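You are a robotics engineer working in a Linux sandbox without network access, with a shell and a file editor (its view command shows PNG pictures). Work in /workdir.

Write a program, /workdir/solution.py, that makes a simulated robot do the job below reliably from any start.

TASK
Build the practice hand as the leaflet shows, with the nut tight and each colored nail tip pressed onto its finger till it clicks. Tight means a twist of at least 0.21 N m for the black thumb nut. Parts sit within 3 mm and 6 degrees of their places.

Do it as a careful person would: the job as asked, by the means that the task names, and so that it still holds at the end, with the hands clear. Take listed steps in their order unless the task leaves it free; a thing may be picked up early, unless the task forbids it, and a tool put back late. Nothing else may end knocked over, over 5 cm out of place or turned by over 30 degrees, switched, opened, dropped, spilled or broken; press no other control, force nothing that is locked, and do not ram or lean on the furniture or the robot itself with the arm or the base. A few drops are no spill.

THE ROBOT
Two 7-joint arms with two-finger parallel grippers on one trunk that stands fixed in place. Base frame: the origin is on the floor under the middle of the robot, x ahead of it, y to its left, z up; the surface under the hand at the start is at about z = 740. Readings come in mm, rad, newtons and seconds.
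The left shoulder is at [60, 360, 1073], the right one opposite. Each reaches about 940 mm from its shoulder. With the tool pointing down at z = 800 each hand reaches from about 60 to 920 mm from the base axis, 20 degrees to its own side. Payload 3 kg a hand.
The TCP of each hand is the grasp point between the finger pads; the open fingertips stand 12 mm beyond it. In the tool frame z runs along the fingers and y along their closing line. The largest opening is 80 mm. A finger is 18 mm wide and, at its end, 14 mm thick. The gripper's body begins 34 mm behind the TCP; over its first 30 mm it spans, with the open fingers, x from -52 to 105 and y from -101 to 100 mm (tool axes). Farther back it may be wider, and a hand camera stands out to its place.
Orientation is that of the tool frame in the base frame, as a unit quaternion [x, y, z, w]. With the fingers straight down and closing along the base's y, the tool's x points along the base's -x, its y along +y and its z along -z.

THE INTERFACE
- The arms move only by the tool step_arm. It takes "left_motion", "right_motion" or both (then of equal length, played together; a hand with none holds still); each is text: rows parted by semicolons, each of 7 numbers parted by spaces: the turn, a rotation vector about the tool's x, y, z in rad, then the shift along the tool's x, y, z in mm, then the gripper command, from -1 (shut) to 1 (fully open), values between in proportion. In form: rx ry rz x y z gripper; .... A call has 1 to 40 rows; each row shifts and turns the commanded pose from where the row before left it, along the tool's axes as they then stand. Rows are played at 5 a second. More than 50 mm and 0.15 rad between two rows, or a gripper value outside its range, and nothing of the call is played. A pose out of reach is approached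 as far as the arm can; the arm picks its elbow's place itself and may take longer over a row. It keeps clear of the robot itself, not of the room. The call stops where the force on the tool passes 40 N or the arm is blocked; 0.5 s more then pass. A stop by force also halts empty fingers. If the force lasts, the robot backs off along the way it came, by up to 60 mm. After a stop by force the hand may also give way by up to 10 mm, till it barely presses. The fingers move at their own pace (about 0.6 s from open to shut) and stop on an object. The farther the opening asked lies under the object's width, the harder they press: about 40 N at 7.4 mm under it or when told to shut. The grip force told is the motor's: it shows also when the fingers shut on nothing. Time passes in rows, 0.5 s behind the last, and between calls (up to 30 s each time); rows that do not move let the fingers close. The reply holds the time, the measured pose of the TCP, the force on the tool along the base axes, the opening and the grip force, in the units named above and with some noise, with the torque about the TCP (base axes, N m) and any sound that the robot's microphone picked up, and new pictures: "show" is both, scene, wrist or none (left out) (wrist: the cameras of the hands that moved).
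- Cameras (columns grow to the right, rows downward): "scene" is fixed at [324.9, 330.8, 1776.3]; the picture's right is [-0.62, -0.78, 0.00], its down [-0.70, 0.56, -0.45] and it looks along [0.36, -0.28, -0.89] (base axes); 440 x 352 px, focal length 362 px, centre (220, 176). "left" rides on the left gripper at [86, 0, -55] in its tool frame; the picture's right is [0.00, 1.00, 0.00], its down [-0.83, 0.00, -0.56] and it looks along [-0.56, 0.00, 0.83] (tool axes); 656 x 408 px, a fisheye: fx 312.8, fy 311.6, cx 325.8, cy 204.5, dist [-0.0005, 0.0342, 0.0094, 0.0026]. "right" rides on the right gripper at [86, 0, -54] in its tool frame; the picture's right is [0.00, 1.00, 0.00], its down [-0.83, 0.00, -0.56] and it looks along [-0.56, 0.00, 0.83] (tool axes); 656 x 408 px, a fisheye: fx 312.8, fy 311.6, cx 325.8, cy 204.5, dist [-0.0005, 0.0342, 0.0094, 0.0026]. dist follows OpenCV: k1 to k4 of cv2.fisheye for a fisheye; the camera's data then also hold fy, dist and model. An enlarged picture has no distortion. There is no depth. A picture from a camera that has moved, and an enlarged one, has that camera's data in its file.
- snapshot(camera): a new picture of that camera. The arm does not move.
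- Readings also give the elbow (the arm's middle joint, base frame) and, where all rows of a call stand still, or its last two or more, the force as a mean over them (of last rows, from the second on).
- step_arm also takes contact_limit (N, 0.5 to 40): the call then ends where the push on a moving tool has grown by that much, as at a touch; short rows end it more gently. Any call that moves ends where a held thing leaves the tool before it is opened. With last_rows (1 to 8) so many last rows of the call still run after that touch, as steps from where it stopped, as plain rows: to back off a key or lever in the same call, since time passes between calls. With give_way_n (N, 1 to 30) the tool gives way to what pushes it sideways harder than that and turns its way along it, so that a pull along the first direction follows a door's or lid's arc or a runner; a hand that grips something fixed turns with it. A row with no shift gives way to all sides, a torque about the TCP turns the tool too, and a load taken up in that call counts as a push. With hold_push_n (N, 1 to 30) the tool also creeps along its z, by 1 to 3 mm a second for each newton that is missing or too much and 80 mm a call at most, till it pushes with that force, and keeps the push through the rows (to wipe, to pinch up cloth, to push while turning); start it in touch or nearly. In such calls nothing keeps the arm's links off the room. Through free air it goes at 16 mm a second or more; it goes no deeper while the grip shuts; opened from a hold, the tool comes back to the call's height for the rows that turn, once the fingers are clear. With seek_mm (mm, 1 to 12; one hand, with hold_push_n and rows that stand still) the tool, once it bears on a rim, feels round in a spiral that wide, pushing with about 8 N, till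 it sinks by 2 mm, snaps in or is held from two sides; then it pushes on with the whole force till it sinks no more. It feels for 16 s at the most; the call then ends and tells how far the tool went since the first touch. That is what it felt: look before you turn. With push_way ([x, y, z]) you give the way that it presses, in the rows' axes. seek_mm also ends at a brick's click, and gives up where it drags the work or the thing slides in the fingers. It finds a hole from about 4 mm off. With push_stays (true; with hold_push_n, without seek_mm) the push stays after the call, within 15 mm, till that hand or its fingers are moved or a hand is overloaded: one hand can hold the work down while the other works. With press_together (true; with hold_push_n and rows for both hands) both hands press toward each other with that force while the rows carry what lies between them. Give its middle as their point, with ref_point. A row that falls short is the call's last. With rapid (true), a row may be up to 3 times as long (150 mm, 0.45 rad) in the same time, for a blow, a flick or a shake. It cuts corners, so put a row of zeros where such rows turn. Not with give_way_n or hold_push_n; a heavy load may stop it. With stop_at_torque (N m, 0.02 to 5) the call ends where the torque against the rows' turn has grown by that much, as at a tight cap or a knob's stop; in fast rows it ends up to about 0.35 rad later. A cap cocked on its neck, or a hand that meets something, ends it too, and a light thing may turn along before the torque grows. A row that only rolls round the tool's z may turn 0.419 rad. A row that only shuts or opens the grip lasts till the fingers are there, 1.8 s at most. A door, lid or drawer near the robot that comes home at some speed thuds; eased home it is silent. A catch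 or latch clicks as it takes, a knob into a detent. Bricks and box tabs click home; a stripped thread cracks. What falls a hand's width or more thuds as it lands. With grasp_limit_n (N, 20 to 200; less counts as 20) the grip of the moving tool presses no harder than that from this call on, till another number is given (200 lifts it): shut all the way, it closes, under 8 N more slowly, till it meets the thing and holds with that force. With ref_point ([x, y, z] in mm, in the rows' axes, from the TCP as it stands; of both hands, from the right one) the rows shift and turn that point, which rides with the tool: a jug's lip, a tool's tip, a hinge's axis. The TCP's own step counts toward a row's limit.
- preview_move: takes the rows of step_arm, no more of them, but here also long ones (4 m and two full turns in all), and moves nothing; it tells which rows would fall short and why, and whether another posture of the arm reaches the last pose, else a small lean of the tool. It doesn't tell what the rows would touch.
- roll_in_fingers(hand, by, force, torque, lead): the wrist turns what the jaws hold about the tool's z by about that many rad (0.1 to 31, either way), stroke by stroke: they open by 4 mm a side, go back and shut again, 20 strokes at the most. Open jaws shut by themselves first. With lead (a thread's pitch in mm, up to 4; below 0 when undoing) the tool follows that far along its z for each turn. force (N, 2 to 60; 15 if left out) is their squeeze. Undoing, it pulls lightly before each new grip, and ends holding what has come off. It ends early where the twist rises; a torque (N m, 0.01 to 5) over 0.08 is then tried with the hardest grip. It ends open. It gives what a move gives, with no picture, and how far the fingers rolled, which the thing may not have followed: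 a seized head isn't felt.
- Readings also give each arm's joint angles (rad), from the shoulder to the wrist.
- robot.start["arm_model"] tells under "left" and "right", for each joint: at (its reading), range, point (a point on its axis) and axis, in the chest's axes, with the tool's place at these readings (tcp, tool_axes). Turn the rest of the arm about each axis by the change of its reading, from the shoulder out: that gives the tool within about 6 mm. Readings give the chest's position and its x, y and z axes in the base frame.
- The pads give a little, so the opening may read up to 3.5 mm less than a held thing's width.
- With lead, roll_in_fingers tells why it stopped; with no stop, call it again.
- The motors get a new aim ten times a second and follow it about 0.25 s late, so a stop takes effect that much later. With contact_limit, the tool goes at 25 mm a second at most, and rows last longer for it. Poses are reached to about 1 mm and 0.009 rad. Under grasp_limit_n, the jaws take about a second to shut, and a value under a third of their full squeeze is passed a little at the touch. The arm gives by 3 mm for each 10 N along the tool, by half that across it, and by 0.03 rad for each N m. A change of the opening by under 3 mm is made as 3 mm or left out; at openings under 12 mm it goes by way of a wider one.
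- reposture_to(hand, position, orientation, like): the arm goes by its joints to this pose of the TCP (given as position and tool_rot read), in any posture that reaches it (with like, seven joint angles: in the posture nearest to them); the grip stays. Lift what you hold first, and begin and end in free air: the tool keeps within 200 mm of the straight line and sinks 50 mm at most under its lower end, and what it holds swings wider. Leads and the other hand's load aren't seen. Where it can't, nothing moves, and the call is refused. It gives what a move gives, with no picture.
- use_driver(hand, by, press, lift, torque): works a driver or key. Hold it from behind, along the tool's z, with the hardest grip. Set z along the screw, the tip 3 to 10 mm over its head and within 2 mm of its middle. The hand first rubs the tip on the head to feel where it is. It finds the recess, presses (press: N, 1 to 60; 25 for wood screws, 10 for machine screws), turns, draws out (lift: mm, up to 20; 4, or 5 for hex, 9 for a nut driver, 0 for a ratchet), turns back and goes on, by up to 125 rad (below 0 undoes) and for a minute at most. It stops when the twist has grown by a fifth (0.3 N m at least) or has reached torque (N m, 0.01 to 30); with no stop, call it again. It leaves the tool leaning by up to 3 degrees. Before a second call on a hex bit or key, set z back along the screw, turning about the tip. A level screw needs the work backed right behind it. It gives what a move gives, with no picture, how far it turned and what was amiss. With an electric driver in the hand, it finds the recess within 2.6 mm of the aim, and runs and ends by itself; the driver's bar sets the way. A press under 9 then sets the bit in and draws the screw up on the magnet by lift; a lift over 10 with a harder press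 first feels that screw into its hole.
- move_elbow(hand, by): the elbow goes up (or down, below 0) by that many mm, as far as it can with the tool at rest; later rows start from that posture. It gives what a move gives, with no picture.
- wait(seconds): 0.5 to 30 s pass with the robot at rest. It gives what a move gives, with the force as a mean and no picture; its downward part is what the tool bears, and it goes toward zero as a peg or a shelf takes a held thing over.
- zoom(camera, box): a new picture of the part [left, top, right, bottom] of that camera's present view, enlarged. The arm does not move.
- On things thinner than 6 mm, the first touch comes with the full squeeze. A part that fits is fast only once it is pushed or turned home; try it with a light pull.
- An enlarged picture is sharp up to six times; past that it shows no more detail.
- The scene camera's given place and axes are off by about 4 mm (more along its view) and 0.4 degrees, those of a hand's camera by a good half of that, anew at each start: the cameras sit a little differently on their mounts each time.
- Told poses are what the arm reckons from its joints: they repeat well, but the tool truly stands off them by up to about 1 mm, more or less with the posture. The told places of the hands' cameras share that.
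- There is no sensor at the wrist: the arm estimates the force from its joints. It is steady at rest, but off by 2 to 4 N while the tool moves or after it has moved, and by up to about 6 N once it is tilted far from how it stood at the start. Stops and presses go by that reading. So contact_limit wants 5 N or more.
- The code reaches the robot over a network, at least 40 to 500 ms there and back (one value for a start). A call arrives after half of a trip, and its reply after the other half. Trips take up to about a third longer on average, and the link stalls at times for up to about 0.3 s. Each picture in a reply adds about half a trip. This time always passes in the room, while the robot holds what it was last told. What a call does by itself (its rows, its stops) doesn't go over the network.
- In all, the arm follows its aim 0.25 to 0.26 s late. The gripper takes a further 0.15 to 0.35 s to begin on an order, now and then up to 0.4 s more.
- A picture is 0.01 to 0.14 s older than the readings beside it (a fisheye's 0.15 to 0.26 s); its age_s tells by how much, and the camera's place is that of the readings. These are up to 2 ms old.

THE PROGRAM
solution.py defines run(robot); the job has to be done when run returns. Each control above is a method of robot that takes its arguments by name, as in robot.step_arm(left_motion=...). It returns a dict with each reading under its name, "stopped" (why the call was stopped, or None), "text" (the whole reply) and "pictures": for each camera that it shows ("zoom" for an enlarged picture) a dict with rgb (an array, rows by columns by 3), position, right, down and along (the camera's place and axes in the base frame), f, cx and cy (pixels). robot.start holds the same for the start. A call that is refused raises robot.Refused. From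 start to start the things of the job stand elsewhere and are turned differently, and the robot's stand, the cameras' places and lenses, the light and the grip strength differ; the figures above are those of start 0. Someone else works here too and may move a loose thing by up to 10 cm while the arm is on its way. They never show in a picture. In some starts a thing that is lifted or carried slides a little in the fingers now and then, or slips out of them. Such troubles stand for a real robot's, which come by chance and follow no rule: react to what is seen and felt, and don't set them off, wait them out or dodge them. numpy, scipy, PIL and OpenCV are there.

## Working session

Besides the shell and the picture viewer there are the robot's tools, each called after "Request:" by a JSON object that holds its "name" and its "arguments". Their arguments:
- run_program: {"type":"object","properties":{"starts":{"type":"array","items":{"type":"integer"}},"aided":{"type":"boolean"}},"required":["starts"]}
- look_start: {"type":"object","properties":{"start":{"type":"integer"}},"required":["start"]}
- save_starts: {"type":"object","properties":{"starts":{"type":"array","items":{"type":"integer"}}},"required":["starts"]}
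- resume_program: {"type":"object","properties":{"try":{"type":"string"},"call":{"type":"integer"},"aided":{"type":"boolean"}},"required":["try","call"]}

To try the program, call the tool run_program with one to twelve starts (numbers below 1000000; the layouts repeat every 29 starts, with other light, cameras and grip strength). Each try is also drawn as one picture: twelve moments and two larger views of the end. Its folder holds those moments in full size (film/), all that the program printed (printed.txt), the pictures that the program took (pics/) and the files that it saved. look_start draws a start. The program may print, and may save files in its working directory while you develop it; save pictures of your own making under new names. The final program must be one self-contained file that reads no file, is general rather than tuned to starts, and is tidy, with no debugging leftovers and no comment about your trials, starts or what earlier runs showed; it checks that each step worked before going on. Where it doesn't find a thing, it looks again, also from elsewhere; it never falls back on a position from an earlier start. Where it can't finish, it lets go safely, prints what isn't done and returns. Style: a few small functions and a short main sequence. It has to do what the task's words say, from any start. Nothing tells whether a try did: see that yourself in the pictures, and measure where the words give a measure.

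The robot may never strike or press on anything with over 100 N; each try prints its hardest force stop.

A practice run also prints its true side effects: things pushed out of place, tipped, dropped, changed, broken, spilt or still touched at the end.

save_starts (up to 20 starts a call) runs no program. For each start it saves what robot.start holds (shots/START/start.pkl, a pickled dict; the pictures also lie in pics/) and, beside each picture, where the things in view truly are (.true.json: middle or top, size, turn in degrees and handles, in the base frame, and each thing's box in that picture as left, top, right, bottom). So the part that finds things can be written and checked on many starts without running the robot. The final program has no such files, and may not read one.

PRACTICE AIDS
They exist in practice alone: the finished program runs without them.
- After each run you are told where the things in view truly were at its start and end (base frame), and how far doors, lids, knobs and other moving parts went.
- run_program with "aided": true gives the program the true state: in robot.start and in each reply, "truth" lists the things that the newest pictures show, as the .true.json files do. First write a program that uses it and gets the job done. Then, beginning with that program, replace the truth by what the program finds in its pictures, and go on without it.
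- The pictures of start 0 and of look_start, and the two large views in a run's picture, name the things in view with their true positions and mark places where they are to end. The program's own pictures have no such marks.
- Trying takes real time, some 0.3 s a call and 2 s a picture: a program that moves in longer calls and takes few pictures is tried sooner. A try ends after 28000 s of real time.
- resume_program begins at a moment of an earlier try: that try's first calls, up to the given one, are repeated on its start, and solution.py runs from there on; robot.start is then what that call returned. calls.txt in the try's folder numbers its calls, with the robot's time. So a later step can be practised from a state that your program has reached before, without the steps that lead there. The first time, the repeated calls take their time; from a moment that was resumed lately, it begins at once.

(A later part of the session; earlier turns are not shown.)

```bash
cd /workdir; ls; wc -l src/*; cat mkfinal.sh mk.sh
```

```text
after.sh
calL.pkl
calL2.pkl
dev.py
devfit.py
e1.py
ed.py
exp1.py
fing.pkl
fing2.pkl
fit2.py
fit2_stand.py
fit3.py
fit_cover.py
fit_fing.py
fit_fing2.py
fit_jaw.py
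fit_nail.py
fit_palm.py
fit_stand.py
lay.py
layouts.pkl
lg.sh
lib0.py
mk.sh
mkfinal.sh
mklay.py
mont.py
nail.pkl
nailstat.py
old
pics
pk.py
plan.py
pos8.pkl
runs
s1.txt
s2.txt
shots
simplan.py
solution.py
src
stand.pkl
start0
t1.py
t10.py
t11.py
t12.py
t13.py
t14.pkl
t14.py
t15.py
t16.py
t17.py
t18.py
t19.py
t2.py
t20.py
t21.py
t3.py
t4.py
t5.py
t6.py
t7.py
t8.py
t9.py
tools.py
track.py
v
vv.py
   61 src/a_base.py
  211 src/b_shapes.py
  177 src/c_fit.py
   57 src/d_spot.py
  130 src/e_arm.py
  292 src/f_bench.py
  344 src/g_pick.py
  137 src/h_build.py
   60 src/i_main.py
   62 src/x_hooks.py
   12 src/y_exp.py
   20 src/y_fault.py
    6 src/y_full.py
 1569 total
#!/bin/bash
cat src/[a-w]_*.py | grep -v ' #D$' > solution.py; python3 -c "import ast;ast.parse(open('solution.py').read())"; python3 -m pyflakes solution.py 2>/dev/null; wc -l solution.py
#!/bin/bash
# mk.sh [extra files]: build solution.py
cat src/[a-w]_*.py "$@" > solution.py; python3 -c "import ast;ast.parse(open('solution.py').read())"
```

```bash
cd /workdir; cat src/a_base.py src/b_shapes.py src/c_fit.py
```

```text
"""Builds the practice hand: palm, five fingers, cover, nut and five nail tips.

Lengths are in mm and angles in degrees.  A pose is a 4x4 matrix.  The pose of a gripper is kept with z up
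and x pointing from its camera to its jaws, so that the identity means "straight down, camera on the near side".
"""
from collections import Counter
from contextlib import suppress
from copy import copy
from dataclasses import dataclass, field
from functools import cached_property
from itertools import islice, product

import cv2
import numpy as np
from numpy.linalg import inv, norm
from scipy.sparse.csgraph import dijkstra
from scipy.spatial import ConvexHull, KDTree, distance_matrix
from scipy.spatial.transform import Rotation


class Failed(Exception):
    """A step that cannot be finished."""


class Lost(Exception):
    """A part is not, or no longer, where it was taken to be; a pose after the reason tells where to look for it."""


# ---------------------------------------------------------------- poses

def frame(x=0, y=0, z=0, rx=0, ry=0, rz=0):
    """The pose made of a shift and a rotation vector."""
    pose = np.eye(4)
    pose[:3, :3] = Rotation.from_rotvec([rx, ry, rz], degrees=True).as_matrix()
    pose[:3, 3] = x, y, z
    return pose


def vector(pose):
    """The six numbers that frame() makes this pose from."""
    return np.r_[pose[:3, 3], Rotation.from_matrix(pose[:3, :3]).as_rotvec(degrees=True)]


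def apply(pose, points):
    return np.asarray(points, float) @ pose[:3, :3].T + pose[:3, 3]


def heading(pose):
    return np.degrees(np.arctan2(pose[1, 0] - pose[0, 1], pose[0, 0] + pose[1, 1]))


def wrap(angle):
    return (angle + 180) % 360 - 180


def raised(pose, by):
    return frame(z=by) @ pose


TOOL = frame(ry=180)
CAMERA = np.array([[0, .8269, .5623, -85.6], [1, 0, 0, 0], [0, .5623, -.8269, 54.5], [0, 0, 0, 1]])


# ---------------------------------------------------------------- shapes (z = 0 is a part's underside)

@dataclass
class Finger:
    colour: str     # of its T and of its slot's floor
    nail: str       # colour of the nail tip that it gets
    slot: tuple     # x, y and direction of its slot's mouth in the palm
    splay: float    # angle between its T and its body
    length: float
    radius: float

    @property
    def peg(self):
        return 3.3 - self.length


FINGERS = {
    'index': Finger('blue', 'red', (-46, 31.5, 0), -22, 65.7, 8.7),
    'thumb': Finger('white', 'teal', (-6, 43, -90), 32, 51.9, 9.3),
    'little': Finger('black', 'orange', (-46, -31.5, 0), 27, 53.9, 8.0),
    'ring': Finger('yellow', 'purple', (-46, -10.5, 0), 10, 67.7, 8.7),
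    'middle': Finger('green', 'pink', (-46, 10.5, 0), -6, 73.9, 8.7),
}
NAILS = {finger.nail: name for name, finger in FINGERS.items()}
PALM_TOP, COVER_TOP, NUT_HEIGHT, STUD_TOP, PAD_TOP, NAIL_BED = 18, 31, 16, 43.5, 4.5, 12.5
STAND_HEIGHT, POST_HEIGHT = 22, 18.2


@dataclass
class Shape:
    lines: list = field(default_factory=list)    # polylines along sharp edges
    solids: list = field(default_factory=list)   # convex pieces whose outlines show
    blocks: list = field(default_factory=list)   # convex pieces that only hide things
    marks: list = field(default_factory=list)    # (colour, points): how it looks from above

    def __post_init__(self):
        self.hulls = [ConvexHull(piece) for piece in self.solids + self.blocks]

    @cached_property
    def cloud(self):
        """Points all over the surface, to keep the gripper away from."""
        points = []
        for hull in self.hulls:
            step = max(3, np.ptp(hull.points, axis=0).max() / 30)
            for triangle in hull.points[hull.simplices]:
                n = int(np.ptp(triangle, axis=0).max() / step) + 1
                points.append(np.array([(a, b, n - a - b) for a in range(n + 1) for b in range(n + 1 - a)]) @ triangle / n)
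        points = np.vstack(points)
        return points[np.unique(np.round(points / 2), axis=0, return_index=True)[1]]

    @cached_property
    def middle(self):
        return (self.cloud.min(0) + self.cloud.max(0)) / 2

    def rolled(self, angle):
        """The turn about its long axis."""
        return frame(z=self.middle[2], rx=angle) @ frame(z=-self.middle[2])


def level(xy, z):
    return np.c_[np.array(xy, float), np.full(len(xy), z)]


def circle(x, radius, z, n=32):
    turn = np.linspace(0, 2 * np.pi, n + 1)
    return level(np.c_[x + radius * np.cos(turn), radius * np.sin(turn)], z)


def lathe(x, *profile):
    return np.vstack([circle(x, radius, z) for radius, z in profile])


def box(xs, ys, zs, radius=0):
    """Corners of a box, rounded off if a radius is given."""
    arc = np.radians([0, 30, 60, 90])
    ball = np.array([[np.cos(a) * np.cos(b), np.cos(a) * np.sin(b), np.sin(a)] for a in arc for b in arc])
    corners = zip(product(xs, ys, zs), product((-1, 1), repeat=3))
    return np.unique(np.vstack([corner + radius * (ball - 1) * side for corner, side in corners]), axis=0)


def grid(xs, ys, z, step):
    return level(list(product(*(np.linspace(a, b, int(abs(b - a) / step) + 2) for a, b in (xs, ys)))), z)


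def section(x, half_width, middle, half_height, squareness, arc):
    turn = np.radians(np.arange(0, arc + 1, 15))
    y, z = (np.sign(v) * abs(v) ** squareness for v in (np.cos(turn), np.sin(turn)))
    return np.c_[np.full(len(turn), x), half_width * y, middle + half_height * z]


def tee(start, play):
    """Outline of a finger's T, or with some play of its slot."""
    side = [(start, 4 + play), (9 - play, 4 + play), (9 - play, 7 + play), (18 + play, 7 + play)]
    return side + [(x, -y) for x, y in side[::-1]]


def slot_pose(name):
    x, y, turn = FINGERS[name].slot
    return frame(x, y, rz=turn)


PALM_BODY = np.array([(22, 25.5), (12.5, 41), (9, 43), (-42, 43), (-45, 42.3), (-46, 40), (-46, -40), (-45, -42.3),
                      (-42, -43), (-20, -43), (1, -39.6), (4.5, -38.4), (21.5, -25.5)])
PALM_WRIST = np.array([(22, -25), (50.5, -25), (53.3, -23.7), (54, -21), (54, 21), (53.3, 23.7), (50.5, 25), (22, 25)])


def slab(*profile):
    """The two convex halves of the palm's outline, drawn in by (inset, z)."""
    halves = [PALM_BODY, np.vstack([PALM_WRIST, [(5, 25), (5, -25)]])]
    return [np.vstack([level(xy - inset * (2 * xy - xy.min(0) - xy.max(0)) / np.ptp(xy, axis=0), z)
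                       for inset, z in profile]) for xy in halves]


def slab_marks(z):
    inner = np.vstack([grid((-20, 6), (-30, 16), z, 14), grid((20, 47), (-18, 18), z, 20), [(-22, 36, z), (7, 36, z)]])
    outer = [(30, 37), (45, 37), (30, -37), (45, -37), (66, 12), (66, -12), (-58, 30), (-58, 0), (-58, -30),
             (-30, 55), (0, 55), (-30, -55), (0, -52)]
    return [('skin', inner), ('table', level(outer, z))]


def palm_shape():
    slots = {name: apply(slot_pose(name), level(tee(0, .45), PALM_TOP)) for name in FINGERS}
    order = [slots[name] for name in ('index', 'middle', 'ring', 'little')]
    body, wrist = level(PALM_BODY, PALM_TOP), level(PALM_WRIST, PALM_TOP)
    outline = np.vstack([body[:3], slots['thumb'], body[3:6], *order, body[6:], wrist])
    floors = np.array([apply(slot_pose(name), (13, 0, 13)) for name in FINGERS])
    return Shape(lines=[outline, circle(0, 4.4, PALM_TOP), circle(34, 4, PALM_TOP)],
                 blocks=slab((3, 0), (1, 8), (1, PALM_TOP - 1)), marks=slab_marks(13) + [('not skin', floors)])


def cover_shape():
    top = COVER_TOP - PALM_TOP
    floors = np.array([apply(slot_pose(name), (13, 0, 8)) for name in FINGERS])
    return Shape(lines=[circle(0, 4.4, top), circle(34, 4, top)], marks=slab_marks(8) + [('skin', floors)],
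                 solids=slab((0, 0), (0, 4.5), (1.1, 8), (3.6, 11), (7, top)))


def finger_shape(finger):
    turn, n = frame(rz=-finger.splay), finger.length
    stations = [0, 1.5, 6, .25 * n, .385 * n, .53 * n, n - 22, n - 17.5, n - 5.7, n - 1.5, n]
    widths = [.71, .91, 1, .96, 1.01, .91, .93, .86, .83, .65, .41]
    tops = [12.5, 15.5, 17.7, 16.6, 17.6, 15.8, 15.5, NAIL_BED, NAIL_BED, 11, 9]
    bottoms = [0] * 9 + [.8, 3.7]
    rings = [section(-5 - x, w * finger.radius, (top + low) / 2, (top - low) / 2, .75, 345)
             for x, w, top, low in zip(stations, widths, tops, bottoms)]
    body = [np.vstack(rings[a:b + 1]) for a, b in ((0, 3), (3, 5), (5, 7), (7, 10))]
    peg, foot = lathe(finger.peg, (2.2, NAIL_BED), (2.2, 15.4), (1.5, 16.4)), lathe(-2 - n, (3.5, 0), (4, 6))
    beside = np.vstack([grid((-n, -10), (-20, 20), 9, 41), [(-n - 16, 0, 9)]])
    return Shape(lines=[apply(turn, level(tee(1, 0), 13.6))],
                 solids=body + [peg, foot, apply(turn, box((9, 18), (-7, 7), (7.5, 13.6)))],
                 blocks=[apply(turn, box((0, 17), (-4, 4), (7.5, 13.6)))],
                 marks=[('skin', grid((-n + 2, -10), (-3, 3), 9, 10)), ('table', beside),
                        (finger.colour, apply(turn, grid((8, 15), (-2.5, 2.5), 9, 4)))])


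def nail_shape(colour):
    """The origin is the socket's mouth; the pointed end lies toward -x."""
    stations = [(7.4, 5.45, 5.15), (5.9, 7.5, 7.1), (0, 7.85, 7.65), (-8.9, 7.75, 7.4), (-15.3, 6.1, 5.7), (-19.1, 3.15, 3.6),
                (-20.35, .7, 2.1)]
    rim = [(x, w) for x, w, _ in stations]
    return Shape(lines=[circle(0, 2.45, 0), level(rim + [(x, -w) for x, w in rim[::-1]] + rim[:1], 0)],
                 solids=[np.vstack([section(x, w, 0, top, .6, 180) for x, w, top in stations])],
                 marks=[(colour, grid((-14, 4), (-4, 4), 4, 5)),
                        ('not ' + colour, np.vstack([grid((-15, 3), (-14, 14), 4, 29), [(-28, 0, 4), (15, 0, 4)]]))])


def nut_shape():
    """A knurled disc on a collar."""
    circles = (4.35, NUT_HEIGHT), (15, NUT_HEIGHT), (9, 3.9), (9, 0), (5.25, 0)
    return Shape(lines=[circle(0, radius, z) for radius, z in circles], blocks=[lathe(0, (9, 0), (9, 4))],
                 solids=[lathe(0, (15, 4), (15.8, 5), (15.8, NUT_HEIGHT - 1), (15, NUT_HEIGHT))],
                 marks=[('black', circle(0, 10, 8, 12)), ('table', circle(0, 28, 8, 12))])


def stand_shape():
    """The origin is the stud's foot on the block; x points to the wrist and y to the thumb."""
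    rests = [((-128, -72), (-72, 72)), ((-54.1, -14), (65.9, 104.1))]
    plate = np.vstack([grid((-60, 50), (-70, -40), 0, 35), grid((5, 50), (45, 98), 0, 35), [(-105, 95, 0)]])
    return Shape(solids=[lathe(0, (3.8, 0), (3.97, STUD_TOP - 1.4), (2.95, STUD_TOP)),
                         lathe(34, (3.5, 0), (3.5, 26), (2.3, 27.5)), box((-134, 62), (-84, 112), (-30, -11.8), 3.4),
                         *(box(xs, ys, (-20, PAD_TOP), 3.6) for xs, ys in rests)],
                 blocks=[box((-26, 46), (-20, 20), (-12, 0)), box((-136, 64), (-86, 114), (-32, -21))],
                 marks=[('black', grid((-121, -79), (-64, 64), 0, 30)), ('black', grid((-46, -22), (74, 96), 0, 15)),
                        ('white', plate)])


def leaflet_shape():
    """The origin is the middle of the foot of the sheet, which leans back toward +x."""
    rim = np.array([(145, 210, 260), (0, 210, 0), (0, -210, 0), (145, -210, 260)])
    ahead = np.vstack([grid((-16, -12), (-200, 200), 0, 50), grid((-8, 4), (-228, 228), 0, 500)])
    return Shape(lines=[rim], blocks=[np.vstack([rim + (2, 0, 0), [(193, 210, 0), (193, -210, 0)]])],
                 marks=[('white', grid((8, 20), (-190, 190), 0, 40)), ('table', ahead)])


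def jaws_shape(opening):
    """The black pads' edges and the white fingers behind them, in the gripper's frame."""
    lines, blocks = [], []
    for side in (1, -1):
        place = frame(y=side * opening / 2) @ np.diag([1, side, 1, 1])
        lines += [apply(place, line) for line in JAW_LINES]
        blocks += [apply(place, box((-8.4, 8.4), (0, 14), (-9.5, 5.3))),
                   apply(place, np.vstack([box((-9, 9), (10.5, 15), (3, 5)), box((-10, 10), (24, 38), (27, 40))]))]
    return Shape(lines=lines, blocks=blocks)


JAW_LINES = [[(-8.85, 9.6, 5.6), (-8.4, 9, -9.9), (-8.4, 1.5, -9.9)], [(8.85, 1, 5.6), (8.85, 8, 5.6), (-8.85, 8.45, 5.6)]]
SHAPES = {'leaflet': leaflet_shape(), 'stand': stand_shape(), 'palm': palm_shape(), 'cover': cover_shape(), 'nut': nut_shape(),
          **{name: finger_shape(finger) for name, finger in FINGERS.items()},
          **{colour: nail_shape(colour) for colour in NAILS}}


# ---------------------------------------------------------------- fitting shapes to pictures

@dataclass(eq=False)
class Body:
    shape: Shape
    pose: np.ndarray
    doubt: tuple = (0,) * 6   # how far the pose may be off, along and about its own axes
    support: float = 0        # share of its edges that the last fit found in the pictures


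class View:
    """A picture from a hand's camera, which sits on the gripper as the body `mount` says."""

    def __init__(self, picture, tcp, mount):
        self.picture, self.mount = picture, mount
        axes = np.column_stack([picture[axis] for axis in ('right', 'down', 'along')])
        self.gripper = frame(*tcp)
        self.gripper[:3, :3] = Rotation.from_matrix(axes @ CAMERA[:3, :3].T).as_matrix()
        self.rgb = cv2.GaussianBlur(np.asarray(picture['rgb'], np.float32), (0, 0), 1)
        self.image = 1.6 * self.rgb - self.rgb.mean(2, keepdims=True)   # makes more of hue than of shadows
        self.colours = {}

    @property
    def camera(self):
        return self.gripper @ self.mount.pose

    def pixels(self, points):
        return project(self.picture, apply(inv(self.camera), points))

    def inside(self, pixels):
        return np.all((pixels > 6) & (pixels < np.array(self.image.shape[1::-1]) - 7), axis=-1)


def project(lens, points):
    """Pixels of points given in the camera's frame."""
    flat = points[..., :2] / np.maximum(points[..., 2:], 1)
    if lens.get('model') == 'fisheye':
        radius = norm(flat, axis=-1, keepdims=True) + 1e-9
        angle = np.arctan(radius)
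        flat = flat / radius * angle * np.polyval([*lens['dist'][::-1], 1], angle ** 2)
    return flat * (lens['f'], lens.get('fy', lens['f'])) + (lens['cx'] - .5, lens['cy'] - .5)


def hidden(points, eye, hull, margin):
    """Which points the convex hull, grown by the margin, hides from the eye."""
    height = points @ hull.equations[:, :3].T + hull.equations[:, 3] - margin
    slope = (eye - points) @ hull.equations[:, :3].T
    crossing = -height / np.where(abs(slope) < 1e-9, 1e-9, slope)
    return np.where(slope < 0, crossing, 0).max(1).clip(0) < np.where(slope >= 0, crossing, 1).min(1).clip(None, 1)


def edges(view, body, bodies):
    """Points along the body's visible edges and the edges' directions, in the body's frame."""
    eye = (inv(body.pose) @ view.camera)[:3, 3]
    pieces = [np.stack([line[:-1], line[1:]], 1) for line in body.shape.lines]
    for hull in body.shape.hulls[:len(body.shape.solids)]:
        lit = hull.equations @ [*eye, 1] > 0
        face, k = np.nonzero(lit[:, None] & ~lit[hull.neighbors])
        pieces.append(hull.points[np.c_[hull.simplices[face, k - 1], hull.simplices[face, k - 2]]])
    ends = np.vstack(pieces)
    owner = np.repeat(np.arange(len(pieces)) - len(body.shape.lines), [len(piece) for piece in pieces])
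    along = ends[:, 1] - ends[:, 0]
    span = norm(along, axis=1) / norm(ends.mean(1) - eye, axis=1) * view.picture['f'] + 1e-9
    marks = np.arange(3, span.sum(), 6)
    k = np.searchsorted(span.cumsum(), marks)
    points = ends[k, 1] - along[k] * ((span.cumsum()[k] - marks) / span[k])[:, None]
    seen = view.inside(view.pixels(apply(body.pose, points)))
    for other in bodies:
        across = inv(other.pose) @ body.pose
        for index, hull in enumerate(other.shape.hulls):
            own = (owner[k][seen, None] < 0) | (owner[k][seen, None] == index)
            margin = np.where(own, -.3, .1) if other is body else .7
            seen[seen] = ~hidden(apply(across, points[seen]), apply(across, eye), hull, margin)
    return points[seen], along[k][seen] / norm(along[k][seen], axis=1, keepdims=True)


def normals(view, body, points, along):
    pixels = view.pixels(apply(body.pose, points))
    way = view.pixels(apply(body.pose, points + .01 * along)) - pixels
    return pixels, way[:, ::-1] * (-1, 1) / (norm(way, axis=1, keepdims=True) + 1e-12)


def sensitivity(view, pose, points):
    """How the pixels of points given in this pose's frame move with each of the pose's six numbers."""
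    still = view.pixels(apply(pose, points))
    return np.stack([view.pixels(apply(pose @ frame(*step), points)) - still for step in np.eye(6) * .01], 2) / .01


def nearest_edges(view, pixels, normal, reach):
    """How far along each normal the picture has an edge; nan where it has none."""
    steps = np.arange(-reach - 2, reach + 3)
    strip = pixels[:, None] + normal[:, None] * steps[:, None]
    sideways = 2 * (normal[:, ::-1] * (-1, 1))[:, None]
    colour = sum(cv2.remap(view.image, (strip + k * sideways).astype(np.float32), None, cv2.INTER_LINEAR,
                           borderMode=cv2.BORDER_REPLICATE) for k in (-1, 0, 1)) / 3
    slope = norm(colour[:, 2:] - colour[:, :-2], axis=2) / 2
    peak = (slope[:, 1:-1] >= slope[:, 2:]) & (slope[:, 1:-1] >= slope[:, :-2])
    merit = np.sqrt(slope[:, 1:-1]) * peak * np.exp(-.5 * (steps[2:-2] / reach) ** 2)
    best = merit.argmax(1)
    a, b, c = (slope[np.arange(len(best)), best + k] for k in range(3))
    offset = best - reach + np.clip(.5 * (a - c) / (a - 2 * b + c - 1e-9), -.5, .5)
    return np.where((merit.max(1) > 0) & (b > 1), offset, np.nan)


def search(view, body, bodies):
    """Moves the body, within its doubt, to where its edges lie best along the picture's."""
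    slope = cv2.Sobel(view.image, -1, 1, 0) / 8 + 1j * cv2.Sobel(view.image, -1, 0, 1) / 8
    grain = (slope ** 2).sum(2)
    grain = np.dstack([grain.real, grain.imag]) / (abs(grain)[..., None] + 9)
    dice = np.random.default_rng(0)
    for share in (1, .4, .15):
        points, along = edges(view, body, bodies)
        if len(points) < 10:
            return
        keep = slice(None, None, len(points) // 250 + 1)
        pixels, normal = normals(view, body, points[keep], along[keep])
        tries = dice.normal(size=(4000, 6)) * body.doubt * share
        tries[0] = 0
        moves = np.einsum('pik,tk->tpi', sensitivity(view, body.pose, points[keep]), tries)
        blurred = cv2.GaussianBlur(grain, (0, 0), np.clip(moves.std() / 5, 1.5, 8))
        found = cv2.remap(blurred, (pixels + moves).astype(np.float32), None, cv2.INTER_LINEAR)
        wanted = (normal @ (1, 1j)) ** 2
        merit = found[..., 0] @ wanted.real + found[..., 1] @ wanted.imag
        body.pose = body.pose @ frame(*tries[merit.argmax()])


def match(view, body, bodies, reach):
    """Linear equations for the body's pose and the camera's mount, in mm, with weights and the share that agrees."""
    points, along = edges(view, body, bodies)
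    if len(points) < 10:
        return np.zeros((0, 12)), np.zeros(0), 1
    pixels, normal = normals(view, body, points, along)
    offset = nearest_edges(view, pixels, normal, reach)
    seen = apply(inv(view.camera) @ body.pose, points)
    moves = np.dstack([sensitivity(view, body.pose, points), -sensitivity(view, view.camera, seen)])
    mm = norm(seen, axis=1) / view.picture['f']
    return np.einsum('pi,pik->pk', normal, moves) * mm[:, None], offset * mm, mm.mean()


def fit(scenes, expected):
    """Refines all doubtful bodies in scenes of (view, bodies); expected holds their likely poses."""
    column = {body: slice(6 * k, 6 * k + 6) for k, body in enumerate(expected)}
    doubt = np.concatenate([body.doubt for body in expected]) + 1e-4
    for reach in (8, 5, 3, 3):
        rows, offsets, scales, weights, agree = [], [], [], [], {body: [] for body in expected}
        for view, bodies in scenes:
            for body in bodies:
                if body in expected or view.mount in expected:
                    moves, offset, mm = match(view, body, bodies, reach)
                    found = np.isfinite(offset)
                    rows.append(np.zeros((found.sum(), len(doubt))))
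                    for owner, part in ((body, moves[found, :6]), (view.mount, moves[found, 6:])):
                        if owner in expected:
                            rows[-1][:, column[owner]] = part
                    offsets.append(offset[found])
                    scales.append(np.full(found.sum(), max(reach / 4 * mm, .15)))
                    weights.append(np.full(found.sum(), 1500 / max(len(offset), 60)))
                    agree.get(body, []).extend(abs(offset) < max(1.2 * mm, .3))
        rows, offsets, scales, weights = map(np.concatenate, (rows, offsets, scales, weights))
        pull = np.concatenate([vector(inv(body.pose) @ pose) for body, pose in expected.items()])
        step = np.zeros(len(doubt))
        for _ in range(5):
            trusted = rows.T * (weights / (1 + ((offsets - rows @ step) / scales) ** 2))
            step = np.linalg.solve(trusted @ rows + np.diag(doubt ** -2), trusted @ offsets + pull / doubt ** 2)
        for body in expected:
            body.pose = body.pose @ frame(*step[column[body]])
            body.support = np.mean(agree[body]) if len(agree[body]) >= 20 else 0


def locate(view, bodies):
    """Finds the doubtful ones among the bodies in one picture; the others only hide things."""
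    expected = {body: body.pose for body in bodies if any(body.doubt)}
    for body in expected:
        search(view, body, bodies)
    fit([(view, bodies)], expected)
```

```bash
cd /workdir; cat src/d_spot.py src/e_arm.py src/f_bench.py
```

```text
# ---------------------------------------------------------------- finding things by their colours

# Logarithms of brightness, red over green and blue over green, each against the table top's.
COLOURS = {'table': (-.05, 0, 0), 'white': (.4, .03, -.05), 'black': (-.9, .02, -.02), 'skin': (0, .27, -.23),
           'blue': (-.4, -.34, .43), 'green': (-.48, -.48, -.55), 'yellow': (-.12, .18, -1), 'red': (-.55, 1, -.05),
           'orange': (-.25, .54, -.7), 'pink': (.2, .29, .04), 'purple': (-.24, .26, .43), 'teal': (-.35, -.65, -.02)}
WORK_AREA = (340, 980), (-660, 740)


def colour_maps(view, table):
    """For each colour, how surely each pixel has it."""
    spots = view.pixels(grid(*WORK_AREA, table, 8))
    column, row = spots[view.inside(spots)].astype(int).T
    logs = np.log(view.rgb + 2) - np.log(np.median(view.rgb[row, column], axis=0) + 2)
    tone = np.dstack([logs.mean(2), logs[..., 0] - logs[..., 1], logs[..., 2] - logs[..., 1]])
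    odds = {name: 1 / (1 + (((tone - colour) / (.2, .08, .08)) ** 2).sum(2)) ** 3 for name, colour in COLOURS.items()}
    total = sum(odds.values())
    return {name: (odd / total).astype(np.float32) for name, odd in odds.items()}


def in_sight(view, points, bodies, margin):
    """Which of the points none of the bodies hides or holds."""
    seen = view.inside(view.pixels(points))
    for body in bodies:
        for hull in body.shape.hulls:
            back = inv(body.pose)
            seen[seen] = ~hidden(apply(back, points[seen]), apply(back, view.camera[:3, 3]), hull, margin)
    return seen


def spot(views, shape, height, bodies, area=WORK_AREA, yaws=range(0, 360, 4)):
    """Up to three (merit, level pose at this height) in which the shape's marks suit all the views, the best first."""
    anchor, cell, pad = shape.marks[0][1].mean(0), 2, 120
    xs, ys = (np.arange(low - pad * cell, high + pad * cell, cell) for low, high in area)
    ground = np.dstack([*np.meshgrid(xs, ys, indexing='ij'), np.full((len(xs), len(ys)), height + anchor[2])])
    plans = np.ones((len(shape.marks), len(xs), len(ys)), np.float32)
    for view in views:
        pixels = view.pixels(ground).astype(np.float32)
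        for plan, (colour, _) in zip(plans, shape.marks):
            chance = view.colours[colour.split()[-1]]
            chance = 1 - chance if colour.startswith('not') else chance
            plan *= cv2.remap(chance, pixels, None, cv2.INTER_LINEAR).clip(0) ** (1 / len(views))
    cells = np.random.default_rng(0).permutation(np.argwhere(plans[0][pad:-pad, pad:-pad] > .5) + pad)
    cells = cells[in_sight(views[0], ground[tuple(cells.T)], bodies, 0)][:12000]
    merits = np.ones((len(yaws), len(cells)))
    for merit, yaw in zip(merits, yaws):
        for plan, (_, points) in zip(plans, shape.marks):
            shifts = np.rint(apply(frame(rz=yaw), points - anchor)[:, :2] / cell).astype(int)
            merit *= plan.ravel()[(cells @ (len(ys), 1))[:, None] + shifts @ (len(ys), 1)].mean(1)
    found = []
    while len(found) < 3 and merits.max(initial=0) > .3:
        turn, best = np.unravel_index(merits.argmax(), merits.shape)
        found.append((merits.max(), frame(*ground[tuple(cells[best])], rz=yaws[turn]) @ frame(*-anchor)))
        merits[:, norm(cells - cells[best], axis=1) * cell < 50] = 0
    return found


# ---------------------------------------------------------------- one arm

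TIP = 12.3   # how far the jaws' tips stand beyond the TCP
GRIPPER_BODY = [box((-33, 33), (-101, 101), (34, 100)), box((-105, 52), (-26, 26), (34, 100)),
                box((-70, 70), (-70, 70), (100, 330))]


def jaw_boxes(opening):
    half = opening / 2
    return [piece * (1, side, 1) for side in (1, -1) for piece in (box((-9, 9), (half, half + 14.5), (-TIP, 8)),
                                                                   box((-11, 11), (half + 8, half + 38), (8, 34)))]


def collides(pose, opening, points, margin):
    """Whether any of the points lies within the margin of the gripper; the jaws get a third of it."""
    local = apply(inv(pose), points[norm(points[:, :2] - pose[:2, 3], axis=1) < 250])
    return any(np.all((local > piece.min(0) - gap) & (local < piece.max(0) + gap), axis=1).any()
               for pieces, gap in ((jaw_boxes(opening), margin / 3), (GRIPPER_BODY, margin)) for piece in pieces)


def lowest(pose, pieces):
    return apply(pose, np.vstack(pieces))[:, 2].min()


class Arm:
    def __init__(self, robot, side):
        self.robot, self.side, self.reply = robot, side, robot.start
        self.outward = 1 if side == 'left' else -1
        self.shoulder = np.add(robot.start['chest position'], robot.start['arm_model'][side]['point'][0])
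        self.mount = Body(Shape(), CAMERA)
        self.opening = 80
        self.held = None   # the part in the jaws, with its pose in the gripper's frame
        self.aim = None    # where the last move was to end, if it ran through
        self.heard = ''

    def read(self, name):
        return self.reply[f'{self.side}_{name}']

    @property
    def pose(self):
        tool = frame(*self.read('position'))
        tool[:3, :3] = Rotation.from_quat(self.read('tool_rot')).as_matrix()
        return tool @ TOOL

    def wrist_zero(self, pose):
        """The heading at this place in which the last joint is in the middle of its range."""
        x, y, _ = pose[:3, 3] - self.shoulder
        return np.degrees(np.arctan2(y, x)) - 45 * self.outward

    def spare_reach(self, pose):
        """How much farther the arm could stretch; negative also where the wrist cannot turn so."""
        if abs(wrap(heading(pose) - self.wrist_zero(pose))) > 155 or pose[1, 3] * self.outward < -260:
            return -np.inf
        x, y, z = apply(inv(pose), self.shoulder)
        return 711 - np.hypot(np.hypot(x, y) - 88, z - 207)

    def stop(self, pose):
        """The pose as place, tilt and heading, with the heading inside the wrist's range."""
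        yaw = self.wrist_zero(pose) + wrap(heading(pose) - self.wrist_zero(pose))
        return np.r_[vector(pose @ frame(rz=-yaw))[:5], yaw]

    def path(self, start, stops, step):
        """Poses row by row from the start through these stops."""
        for a, b in zip([self.stop(start), *stops], stops):
            count = int(np.ceil(max(norm((b - a)[:3]) / step, norm((b - a)[3:]) / 7) - .01))
            for stop in np.linspace(a, b, count + 1)[1:]:
                yield frame(*stop[:5]) @ frame(rz=stop[5])

    def play(self, rows, **options):
        """Plays rows of turns and shifts in the tool's axes; tells whether they ran to their end."""
        for first in range(0, len(rows), 40):
            text = ';'.join(' '.join(f'{value:.5f}' for value in (*row, self.opening / 40 - 1))
                            for row in rows[first:first + 40])
            self.reply = self.robot.step_arm(**{f'{self.side}_motion': text}, **options)
            self.heard += self.reply.get('heard') or ''
            if self.reply['stopped']:
                break
        if self.held and (self.read('finger_force') < 5 or self.read('width') < 5):
            pose, self.held = self.pose @ self.held.pose, None
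            raise Lost('it slipped out of the jaws', pose)
        return not self.reply['stopped']

    def move(self, *poses, step=40, onward=False, **options):
        """Goes through the poses; onward, it does not make up for what the last move fell short."""
        rows, here = [], self.aim if onward and self.aim is not None else self.pose
        for pose in self.path(here, [self.stop(pose) for pose in poses], step):
            shift = vector(inv(here @ TOOL) @ pose @ TOOL)
            rows.append([*np.radians(shift[3:]), *shift[:3]])
            here = pose
        through = self.play(rows + [[0] * 6], **options)
        self.aim = here if through else None
        return through

    def straighten(self):
        """Brings the elbow back over the shoulder if it has wandered round."""
        if abs(self.read('joint angles')[2]) > .6:
            log('ELBOW',self.side,self.read('elbow'),self.read('joint angles')) #D
            with suppress(self.robot.Refused):
                self.reply = self.robot.reposture_to(hand=self.side, position=self.read('position'), orientation=self.read('tool_rot'),
                                                     like=self.robot.start[f'{self.side}_joint angles'])
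            log('  now',self.read('elbow'),self.read('joint angles'),self.read('position'),self.reply['stopped']) #D

    def set_jaws(self, opening):
        self.opening = min(opening, 80)
        self.play([[0] * 6])

    def let_go(self, opening=0):
        """Opens the jaws, at least a little, and draws them back."""
        self.held = None
        self.set_jaws(max(opening, self.read('width') + 3.5))
        self.move(self.pose @ frame(z=40), step=6)

    def jaws(self):
        return Body(jaws_shape(self.read('width')), self.pose)

    def snapshot(self):
        return View(self.robot.snapshot(camera=self.side)['pictures'][self.side], self.read('position'), self.mount)

    def zoom(self, points=None):
        """An enlarged picture of these points, or of the middle of the view."""
        low, high = np.array([124., 0]), np.array([532., 408])
        if points is not None:
            pixels = project(self.robot.start['pictures'][self.side], apply(inv(self.pose @ self.mount.pose), points))
            pixels = pixels.clip((60, 0), (596, 408))
            middle, half = (pixels.min(0) + pixels.max(0)) / 2, np.clip(np.ptp(pixels, axis=0).max() / 2 + 15, 50, 204)
            low, high = (middle - half).clip(0), np.minimum(middle + half, (656, 408))
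        reply = self.robot.zoom(camera=self.side, box=[*map(float, low), *map(float, high)])
        return View(reply['pictures']['zoom'], self.read('position'), self.mount)


# ---------------------------------------------------------------- the bench: what lies where, and getting about

PARTS = ['palm', *FINGERS, 'cover', 'nut', *NAILS]
ROLLS = {'palm': (0,), 'cover': (0,), 'nut': (0, 90, 180), **dict.fromkeys(FINGERS, range(0, 360, 45)),
         **dict.fromkeys(NAILS, (0, 180))}   # to try on a fallen part
LOOSE_HEIGHT = 30   # no loose part stands higher
OUTLOOKS = (0, 0), (110, -130), (-60, -60)   # shifts of the parked arms, to see the table from elsewhere


def centre(body):
    return apply(body.pose, body.shape.middle)


def outline(body):
    return apply(body.pose, body.shape.cloud)


def around(point, radius):
    return [(max(low, at - radius), min(high, at + radius)) for at, (low, high) in zip(point, WORK_AREA)]


def likeliest(hits):
    return [pose for _, pose in sorted(hits, key=lambda hit: -hit[0])]


def variants(name, pose):
    """The pose, and others near it that the part's colours leave open."""
    if name in ('palm', 'cover'):
        return [pose @ frame(x, y) for x, y in product((0, -10, 10), repeat=2)]
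    middle, turns = SHAPES[name].middle, (0, -9, 9) if name in FINGERS else range(0, 360, 30)
    return [pose @ frame(*middle, rz=turn) @ frame(*-middle) for turn in turns]


def best_fit(view, shape, poses, doubt, others):
    """The body that suits the picture best when fitted from each of these poses, or None."""
    bodies = [Body(shape, pose, doubt) for pose in poses]
    for body in bodies:
        locate(view, [body, *others])
    return max(bodies, key=lambda body: body.support, default=None)


def socket_shows(view, nail):
    """Whether the picture has a dark hole where this nail tip's socket is."""
    pixels = (view.pixels(apply(nail.pose, circle(0, radius, 0))).astype(np.float32) for radius in (1.2, 4))
    hole, face = (cv2.remap(view.rgb, ring[None], None, cv2.INTER_LINEAR).mean() for ring in pixels)
    log('  socket %.2f'%(hole/face)) #D
    return bool(hole < .75 * face)


def fit_any_way_up(view, name, pose, others):
    """The part near this pose, however it has rolled; one that seems nearly level is taken to be level."""
    shape, doubt = SHAPES[name], (2.5, 2.5, 2.5, 10, 6, 8 if name in NAILS else 4)
    fits = [best_fit(view, shape, [start @ shape.rolled(roll) for start in variants(name, pose)], doubt, others)
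            for roll in ROLLS[name]]
    fits = [best_fit(view, shape, [part.pose], (1, 1, 2.5, 8, 3, 2), others) for part in fits]
    part = fits[socket_shows(view, fits[1])] if name in NAILS else max(fits, key=lambda part: part.support)
    tilt = np.degrees(np.cross(part.pose[:3, 2], (0, 0, np.sign(part.pose[2, 2]))))
    if norm(tilt) > (14 if name in NAILS else 4):
        return part
    flat = best_fit(view, shape, [frame(*centre(part), *tilt) @ frame(*-centre(part)) @ part.pose], (1, 1, 2.5, .01, .01, 2), others)
    return flat if flat.support > part.support - .12 else part


def triangulate(part, first, second, twin, stand):
    """Settles how far the part lies from the first view by its twin in the second; close over a floor, it lies on that."""
    eye, other_eye = first.camera[:3, 3], second.camera[:3, 3]
    sight = centre(part) - eye
    farther = np.linalg.lstsq(np.column_stack([sight, other_eye - centre(twin)]), other_eye - eye)[0][0] - 1
    points, things = outline(part) + farther * sight, outline(stand)
    foot = points[points[:, 2] < points[:, 2].min() + 2].mean(0)
    under = (norm((things - foot)[:, :2], axis=1) < 5) & (things[:, 2] < foot[2] + 10)
    gap = points[:, 2].min() - things[under, 2].max(initial=stand.pose[2, 3] - STAND_HEIGHT)
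    log('  gap %.1f'%gap,vector(inv(part.pose)@twin.pose)[3:]) #D
    part.pose = frame(*sight * (farther - (abs(gap) < 5) * gap / sight[2])) @ part.pose


def overlaps(part, other):
    """Whether more than a corner of the part would lie inside the other body."""
    points = apply(inv(other.pose), outline(part))
    depth = np.min([(points @ hull.equations[:, :3].T + hull.equations[:, 3]).max(1) for hull in other.shape.hulls], axis=0)
    return np.mean(depth < -3) > .1


class Bench:
    def __init__(self, robot):
        self.arms = [Arm(robot, 'left'), Arm(robot, 'right')]
        self.table = 740
        self.placed = {}                  # the leaflet, the stand and the parts built in so far
        self.guesses = {}                 # where each loose part may lie, the likeliest pose first
        self.upset = set()                # the parts that may not stand upright
        self.clutter = np.zeros((0, 3))   # points just over the table where something lies
        self.fumbles = 0                  # how many grasps in a row have come to nothing
        self.misses = Counter()           # how often each part has not gone in

    def known(self, but=None):
        """The things in place, as bodies that a fit leaves where they are."""
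        return [Body(body.shape, body.pose) for name, body in self.placed.items() if name != but]

    def assembly(self):
        """Points on the stand and all that is built on it."""
        return np.vstack([outline(body) for name, body in self.placed.items() if name != 'leaflet'])

    def anchor(self, view, hiders):
        """Moves the assembly to where this picture shows the stand: an arm's errors differ from posture to posture."""
        stand = Body(SHAPES['stand'], self.placed['stand'].pose, (1.5, 1.5, 1.5, .01, .01, .4))
        locate(view, [stand, *hiders, *self.known('stand')])
        change = stand.pose @ inv(self.placed['stand'].pose)
        for name in set(self.placed) - {'leaflet'} if stand.support > .6 else ():
            self.placed[name].pose = change @ self.placed[name].pose

    def headroom(self, arm, pose, points):
        """How far the gripper has to rise from this pose for it and its load to pass over what is under them."""
        lifts = [0]
        for piece in (*jaw_boxes(arm.opening), *GRIPPER_BODY, *([outline(arm.held)] if arm.held else [])):
            corners = apply(pose, piece)
            low, high = corners.min(0), corners.max(0)
            under = np.all((points[:, :2] > low[:2] - 25) & (points[:, :2] < high[:2] + 25), axis=1)
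            lifts.append(points[under, 2].max(initial=self.table + LOOSE_HEIGHT) + 10 - low[2])
        return max(lifts)

    def cramped(self, arm, places):
        """How far these places are too near the leaflet, or too far from the shoulder, to turn the gripper freely."""
        ahead = apply(inv(self.placed['leaflet'].pose), places)
        return np.maximum(ahead[:, 0] - ahead[:, 2] / 2 + 105, norm((places - arm.shoulder)[:, :2], axis=1) - 780)

    def detour(self, arm, start, end):
        """Stops on a way that takes the load over as little but bare table as it can."""
        corners = np.array([start[:2], end[:2], (400, -550), (800, 550)])
        stops = np.vstack([start[:3], end[:3], grid(*zip(corners.min(0), corners.max(0)), start[2], 25)])
        things = np.vstack([self.clutter, self.assembly()])
        busy = KDTree(things[:, :2]).query(stops[:, :2])[0] < np.ptp(arm.held.shape.cloud[:, 0]) / 3 + 20
        close = KDTree(self.assembly()[:, :2]).query(stops[:, :2])[0] < 80
        cost = 1 + 2 * close + 8 * busy + 80 * (self.cramped(arm, stops) > 0)
        lengths = distance_matrix(stops[:, :2], stops[:, :2]) + .01
        _, onward = dijkstra(lengths * (lengths < 60) * (cost + cost[:, None]), indices=1, return_predecessors=True)
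        way = [0]
        while way[-1] != 1:
            way.append(onward[way[-1]])
        return [np.r_[stops[k, :2], stop[2:]] for k, stop in zip(way, np.linspace(start, end, len(way)))]

    def travel(self, arm, goal):
        """Takes the gripper over everything to the goal."""
        for other in self.arms:
            if other is not arm:
                self.park(other)
        ends = [arm.stop(arm.pose), arm.stop(goal)]
        for end in ends:
            end[0] -= np.clip(self.cramped(arm, end[None, :3])[0], 0, 200)
        step, points = 20 if arm.held else 40, self.assembly()
        route = [arm.pose, *arm.path(arm.pose, [*(self.detour(arm, *ends) if arm.held else ends), arm.stop(goal)], step)]
        if not arm.move(*(raised(pose, self.headroom(arm, pose, points)) for pose in route), goal, step=step + 5):
            raise Lost(f'the {arm.side} arm was stopped on its way')

    def park(self, arm, shift=(0, 0)):
        home = frame(460 + shift[0], (420 + shift[1]) * arm.outward, self.table + 350)
        if norm(arm.pose[:3, 3] - home[:3, 3]) > 20:
            up = raised(arm.pose, max(0, self.table + 150 - arm.pose[2, 3]))
            arm.move(up, frame(min(0, 660 - up[0, 3])) @ up, home, step=48)
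            arm.straighten()

    def look(self, arm):
        view = arm.snapshot()
        view.colours = colour_maps(view, self.table)
        return view

    def note_clutter(self, view, area, bodies):
        points = grid(*area, self.table + 9, 3)
        points = points[in_sight(view, points, bodies, 3)]
        column, row = view.pixels(points).round().astype(int).T
        low, high = np.transpose(area)
        outside = np.any((self.clutter[:, :2] < low) | (self.clutter[:, :2] > high), axis=1)
        self.clutter = np.vstack([self.clutter[outside], points[view.colours['table'][row, column] < .2]])

    def survey(self, shift):
        """Looks over the table with both hands' cameras, and tells whether the stand and the leaflet are known."""
        for arm in self.arms:
            self.park(arm, shift)
        looks = [(self.look(arm), arm.jaws()) for arm in self.arms]
        for name, height, yaws, doubt in (('leaflet', 0, range(-36, 37, 3), (4, 15, .1, .1, .3, 2)),
                                          ('stand', STAND_HEIGHT, range(0, 360, 4), (5, 7, 1, .01, .01, 2))):
            if name not in self.placed:
                fits = [best_fit(view, SHAPES[name], [pose], doubt, [jaws]) for view, jaws in looks
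                        for _, pose in spot([view], SHAPES[name], self.table + height, self.known(), yaws=yaws)]
                best = max(fits, key=lambda body: body.support, default=None)
                if best is None or best.support < .7:
                    return False
                self.placed[name] = best
        for name in set(PARTS) - set(self.placed):
            height = self.table + POST_HEIGHT * (name in NAILS)
            self.guesses[name] = likeliest(hit for view, jaws in looks
                                           for hit in spot([view], SHAPES[name], height, [jaws, *self.known()]))
        for (view, jaws), side in zip(looks, ((0, WORK_AREA[1][1]), (WORK_AREA[1][0], 0))):
            self.note_clutter(view, (WORK_AREA[0], side), [jaws, *self.known()])
        return True

    def calibrate(self, arm, turn):
        """Finds how the camera sits on the gripper, from the jaws and from the stand seen from two sides."""
        stand, scenes = self.placed['stand'], []
        arm.mount.pose = CAMERA
        for yaw, opening in ((0, 80), (-120 * arm.outward, 40)):
            arm.opening = opening
            self.travel(arm, frame(*apply(stand.pose, (-40, 10, 120)), rz=yaw + turn * arm.outward))
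            view, jaws = arm.zoom(), arm.jaws()
            seen = Body(jaws.shape, view.gripper, (2.5, 2.5, 2.5, 0, 0, 0))
            locate(view, [seen])
            arm.mount.pose = inv(seen.pose) @ view.camera
            jaws.pose, stand.doubt = view.gripper, (3, 3, 2, .01, .01, 1)
            locate(view, [stand, jaws])
            scenes.append((view, [stand, jaws]))
        arm.mount.doubt = (3, 3, 3, .25, .25, .25)
        for _ in range(2):
            fit(scenes, {stand: stand.pose, arm.mount: CAMERA})
        self.table = stand.pose[2, 3] - STAND_HEIGHT
        log('cal',arm.side,vector(inv(CAMERA)@arm.mount.pose),vector(stand.pose),stand.support,seen.support) #D
        return min(stand.support, seen.support) > .6

    def vantage(self, point):
        """Takes the nearer arm to where its camera looks down on the point."""
        arm = min(self.arms, key=lambda arm: norm(point[:2] - arm.shoulder[:2]))
        way = (arm.shoulder - point) * (1, 1, 0) / norm((arm.shoulder - point)[:2])
        for back in range(0, 200, 15):
            pose = frame(*back * way) @ frame(point[0] - 25, point[1], self.table + 150)
            if arm.spare_reach(pose) > 0 and not collides(pose, 80, outline(self.placed['leaflet']), 20):
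                break
        arm.opening = 80
        self.travel(arm, pose)
        return arm

    def inspect(self, name, guess):
        """Looks from near by for a part that stands upright round where it was thought to be."""
        shape, point = SHAPES[name], apply(guess, SHAPES[name].middle)
        arm = self.vantage(point)
        view, area, others = self.look(arm), around(point, 130), [arm.jaws(), *self.known()]
        for _, pose in spot([view], shape, guess[2, 3], others, area)[:2]:
            near = arm.zoom(apply(pose, shape.cloud))
            part = best_fit(near, shape, variants(name, pose), (2, 2, .5, .01, .01, 8 if name in NAILS else 3), others)
            if part.support > (.85 if name in NAILS else .6):
                self.note_clutter(view, area, [part, *others])
                return part
        return None

    def whereabouts(self, name, guess, views):
        """Level poses near which a fallen part may lie: where its colours show, the lower the likelier, and under the guess."""
        shape, plain, things = SHAPES[name], [copy(view) for view in views], self.assembly()
        for view in plain:
            view.colours = {**view.colours, 'table': 1 - view.colours[shape.marks[0][0]]}
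        area, poses = around(apply(guess, shape.middle), 130), []
        for pose in likeliest((merit - height / 300, pose) for height in range(0, 56, 6)
                              for merit, pose in spot(plain, shape, self.table + height, self.known(), area)):
            if all(norm((pose - other)[:2, 3]) > 25 for other in poses):
                poses.append(pose)
        under = KDTree(apply(guess, shape.cloud)[:, :2]).query(things[:, :2])[0] < 3
        floor = np.percentile([*things[under, 2], self.table], 93)   # thin pins do not hold it up
        return [*poses[:3], frame(*guess[:2, 3], floor, rz=heading(guess))]

    def examine(self, name, guess):
        """Looks from two places for a part that may have fallen and lie any way up on anything."""
        shape, point = SHAPES[name], apply(guess, SHAPES[name].middle)
        arm = self.vantage(point)
        first, views, fits = arm.pose, [self.look(arm)], []
        hiders = [Body(body.shape, raised(body.pose, -3)) for body in self.known()]   # what it lies on does not hide it
        arm.move(frame(y=np.copysign(75, arm.shoulder[1] - first[1, 3])) @ first)
        views.append(self.look(arm))
        for pose in self.whereabouts(name, guess, views):
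            if all(part.support < .75 for part, _ in fits):
                near = arm.zoom(apply(pose, shape.cloud))
                fits.append((fit_any_way_up(near, name, pose, [arm.jaws(), *hiders]), near))
        arm.move(first)
        for part, near in sorted((pair for pair in fits if pair[0].support > .55), key=lambda pair: -pair[0].support):
            again, twin = arm.zoom(outline(part)), Body(shape, part.pose, (4, 4, 4, 2, 2, 2))
            locate(again, [twin, arm.jaws(), *hiders])
            triangulate(part, near, again, twin, self.placed['stand'])
            log('EXAMINE',name,vector(part.pose),'sup %.2f %.2f'%(part.support,twin.support),[k for k,b in self.placed.items() if overlaps(part,b)]); truth(name,part.pose) #D
            if twin.support > .5 and outline(part)[:, 2].min() > self.table - 1 and not any(overlaps(part, body) for body in self.known()):
                self.note_clutter(views[0], around(point, 130), [part, arm.jaws(), *self.known()])
                return part
        return None

    def find(self, name):
        for shift in (None, *OUTLOOKS):
            if shift is not None:
                self.survey(shift)
                self.guesses[name].append(self.placed['stand'].pose @ frame(-50))
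                self.upset.add(name)
            while self.guesses[name]:
                part = (self.examine if name in self.upset else self.inspect)(name, self.guesses[name].pop(0))
                if part:
                    self.guesses[name].insert(0, part.pose)
                    return part
        raise Failed('it is nowhere to be seen')
```

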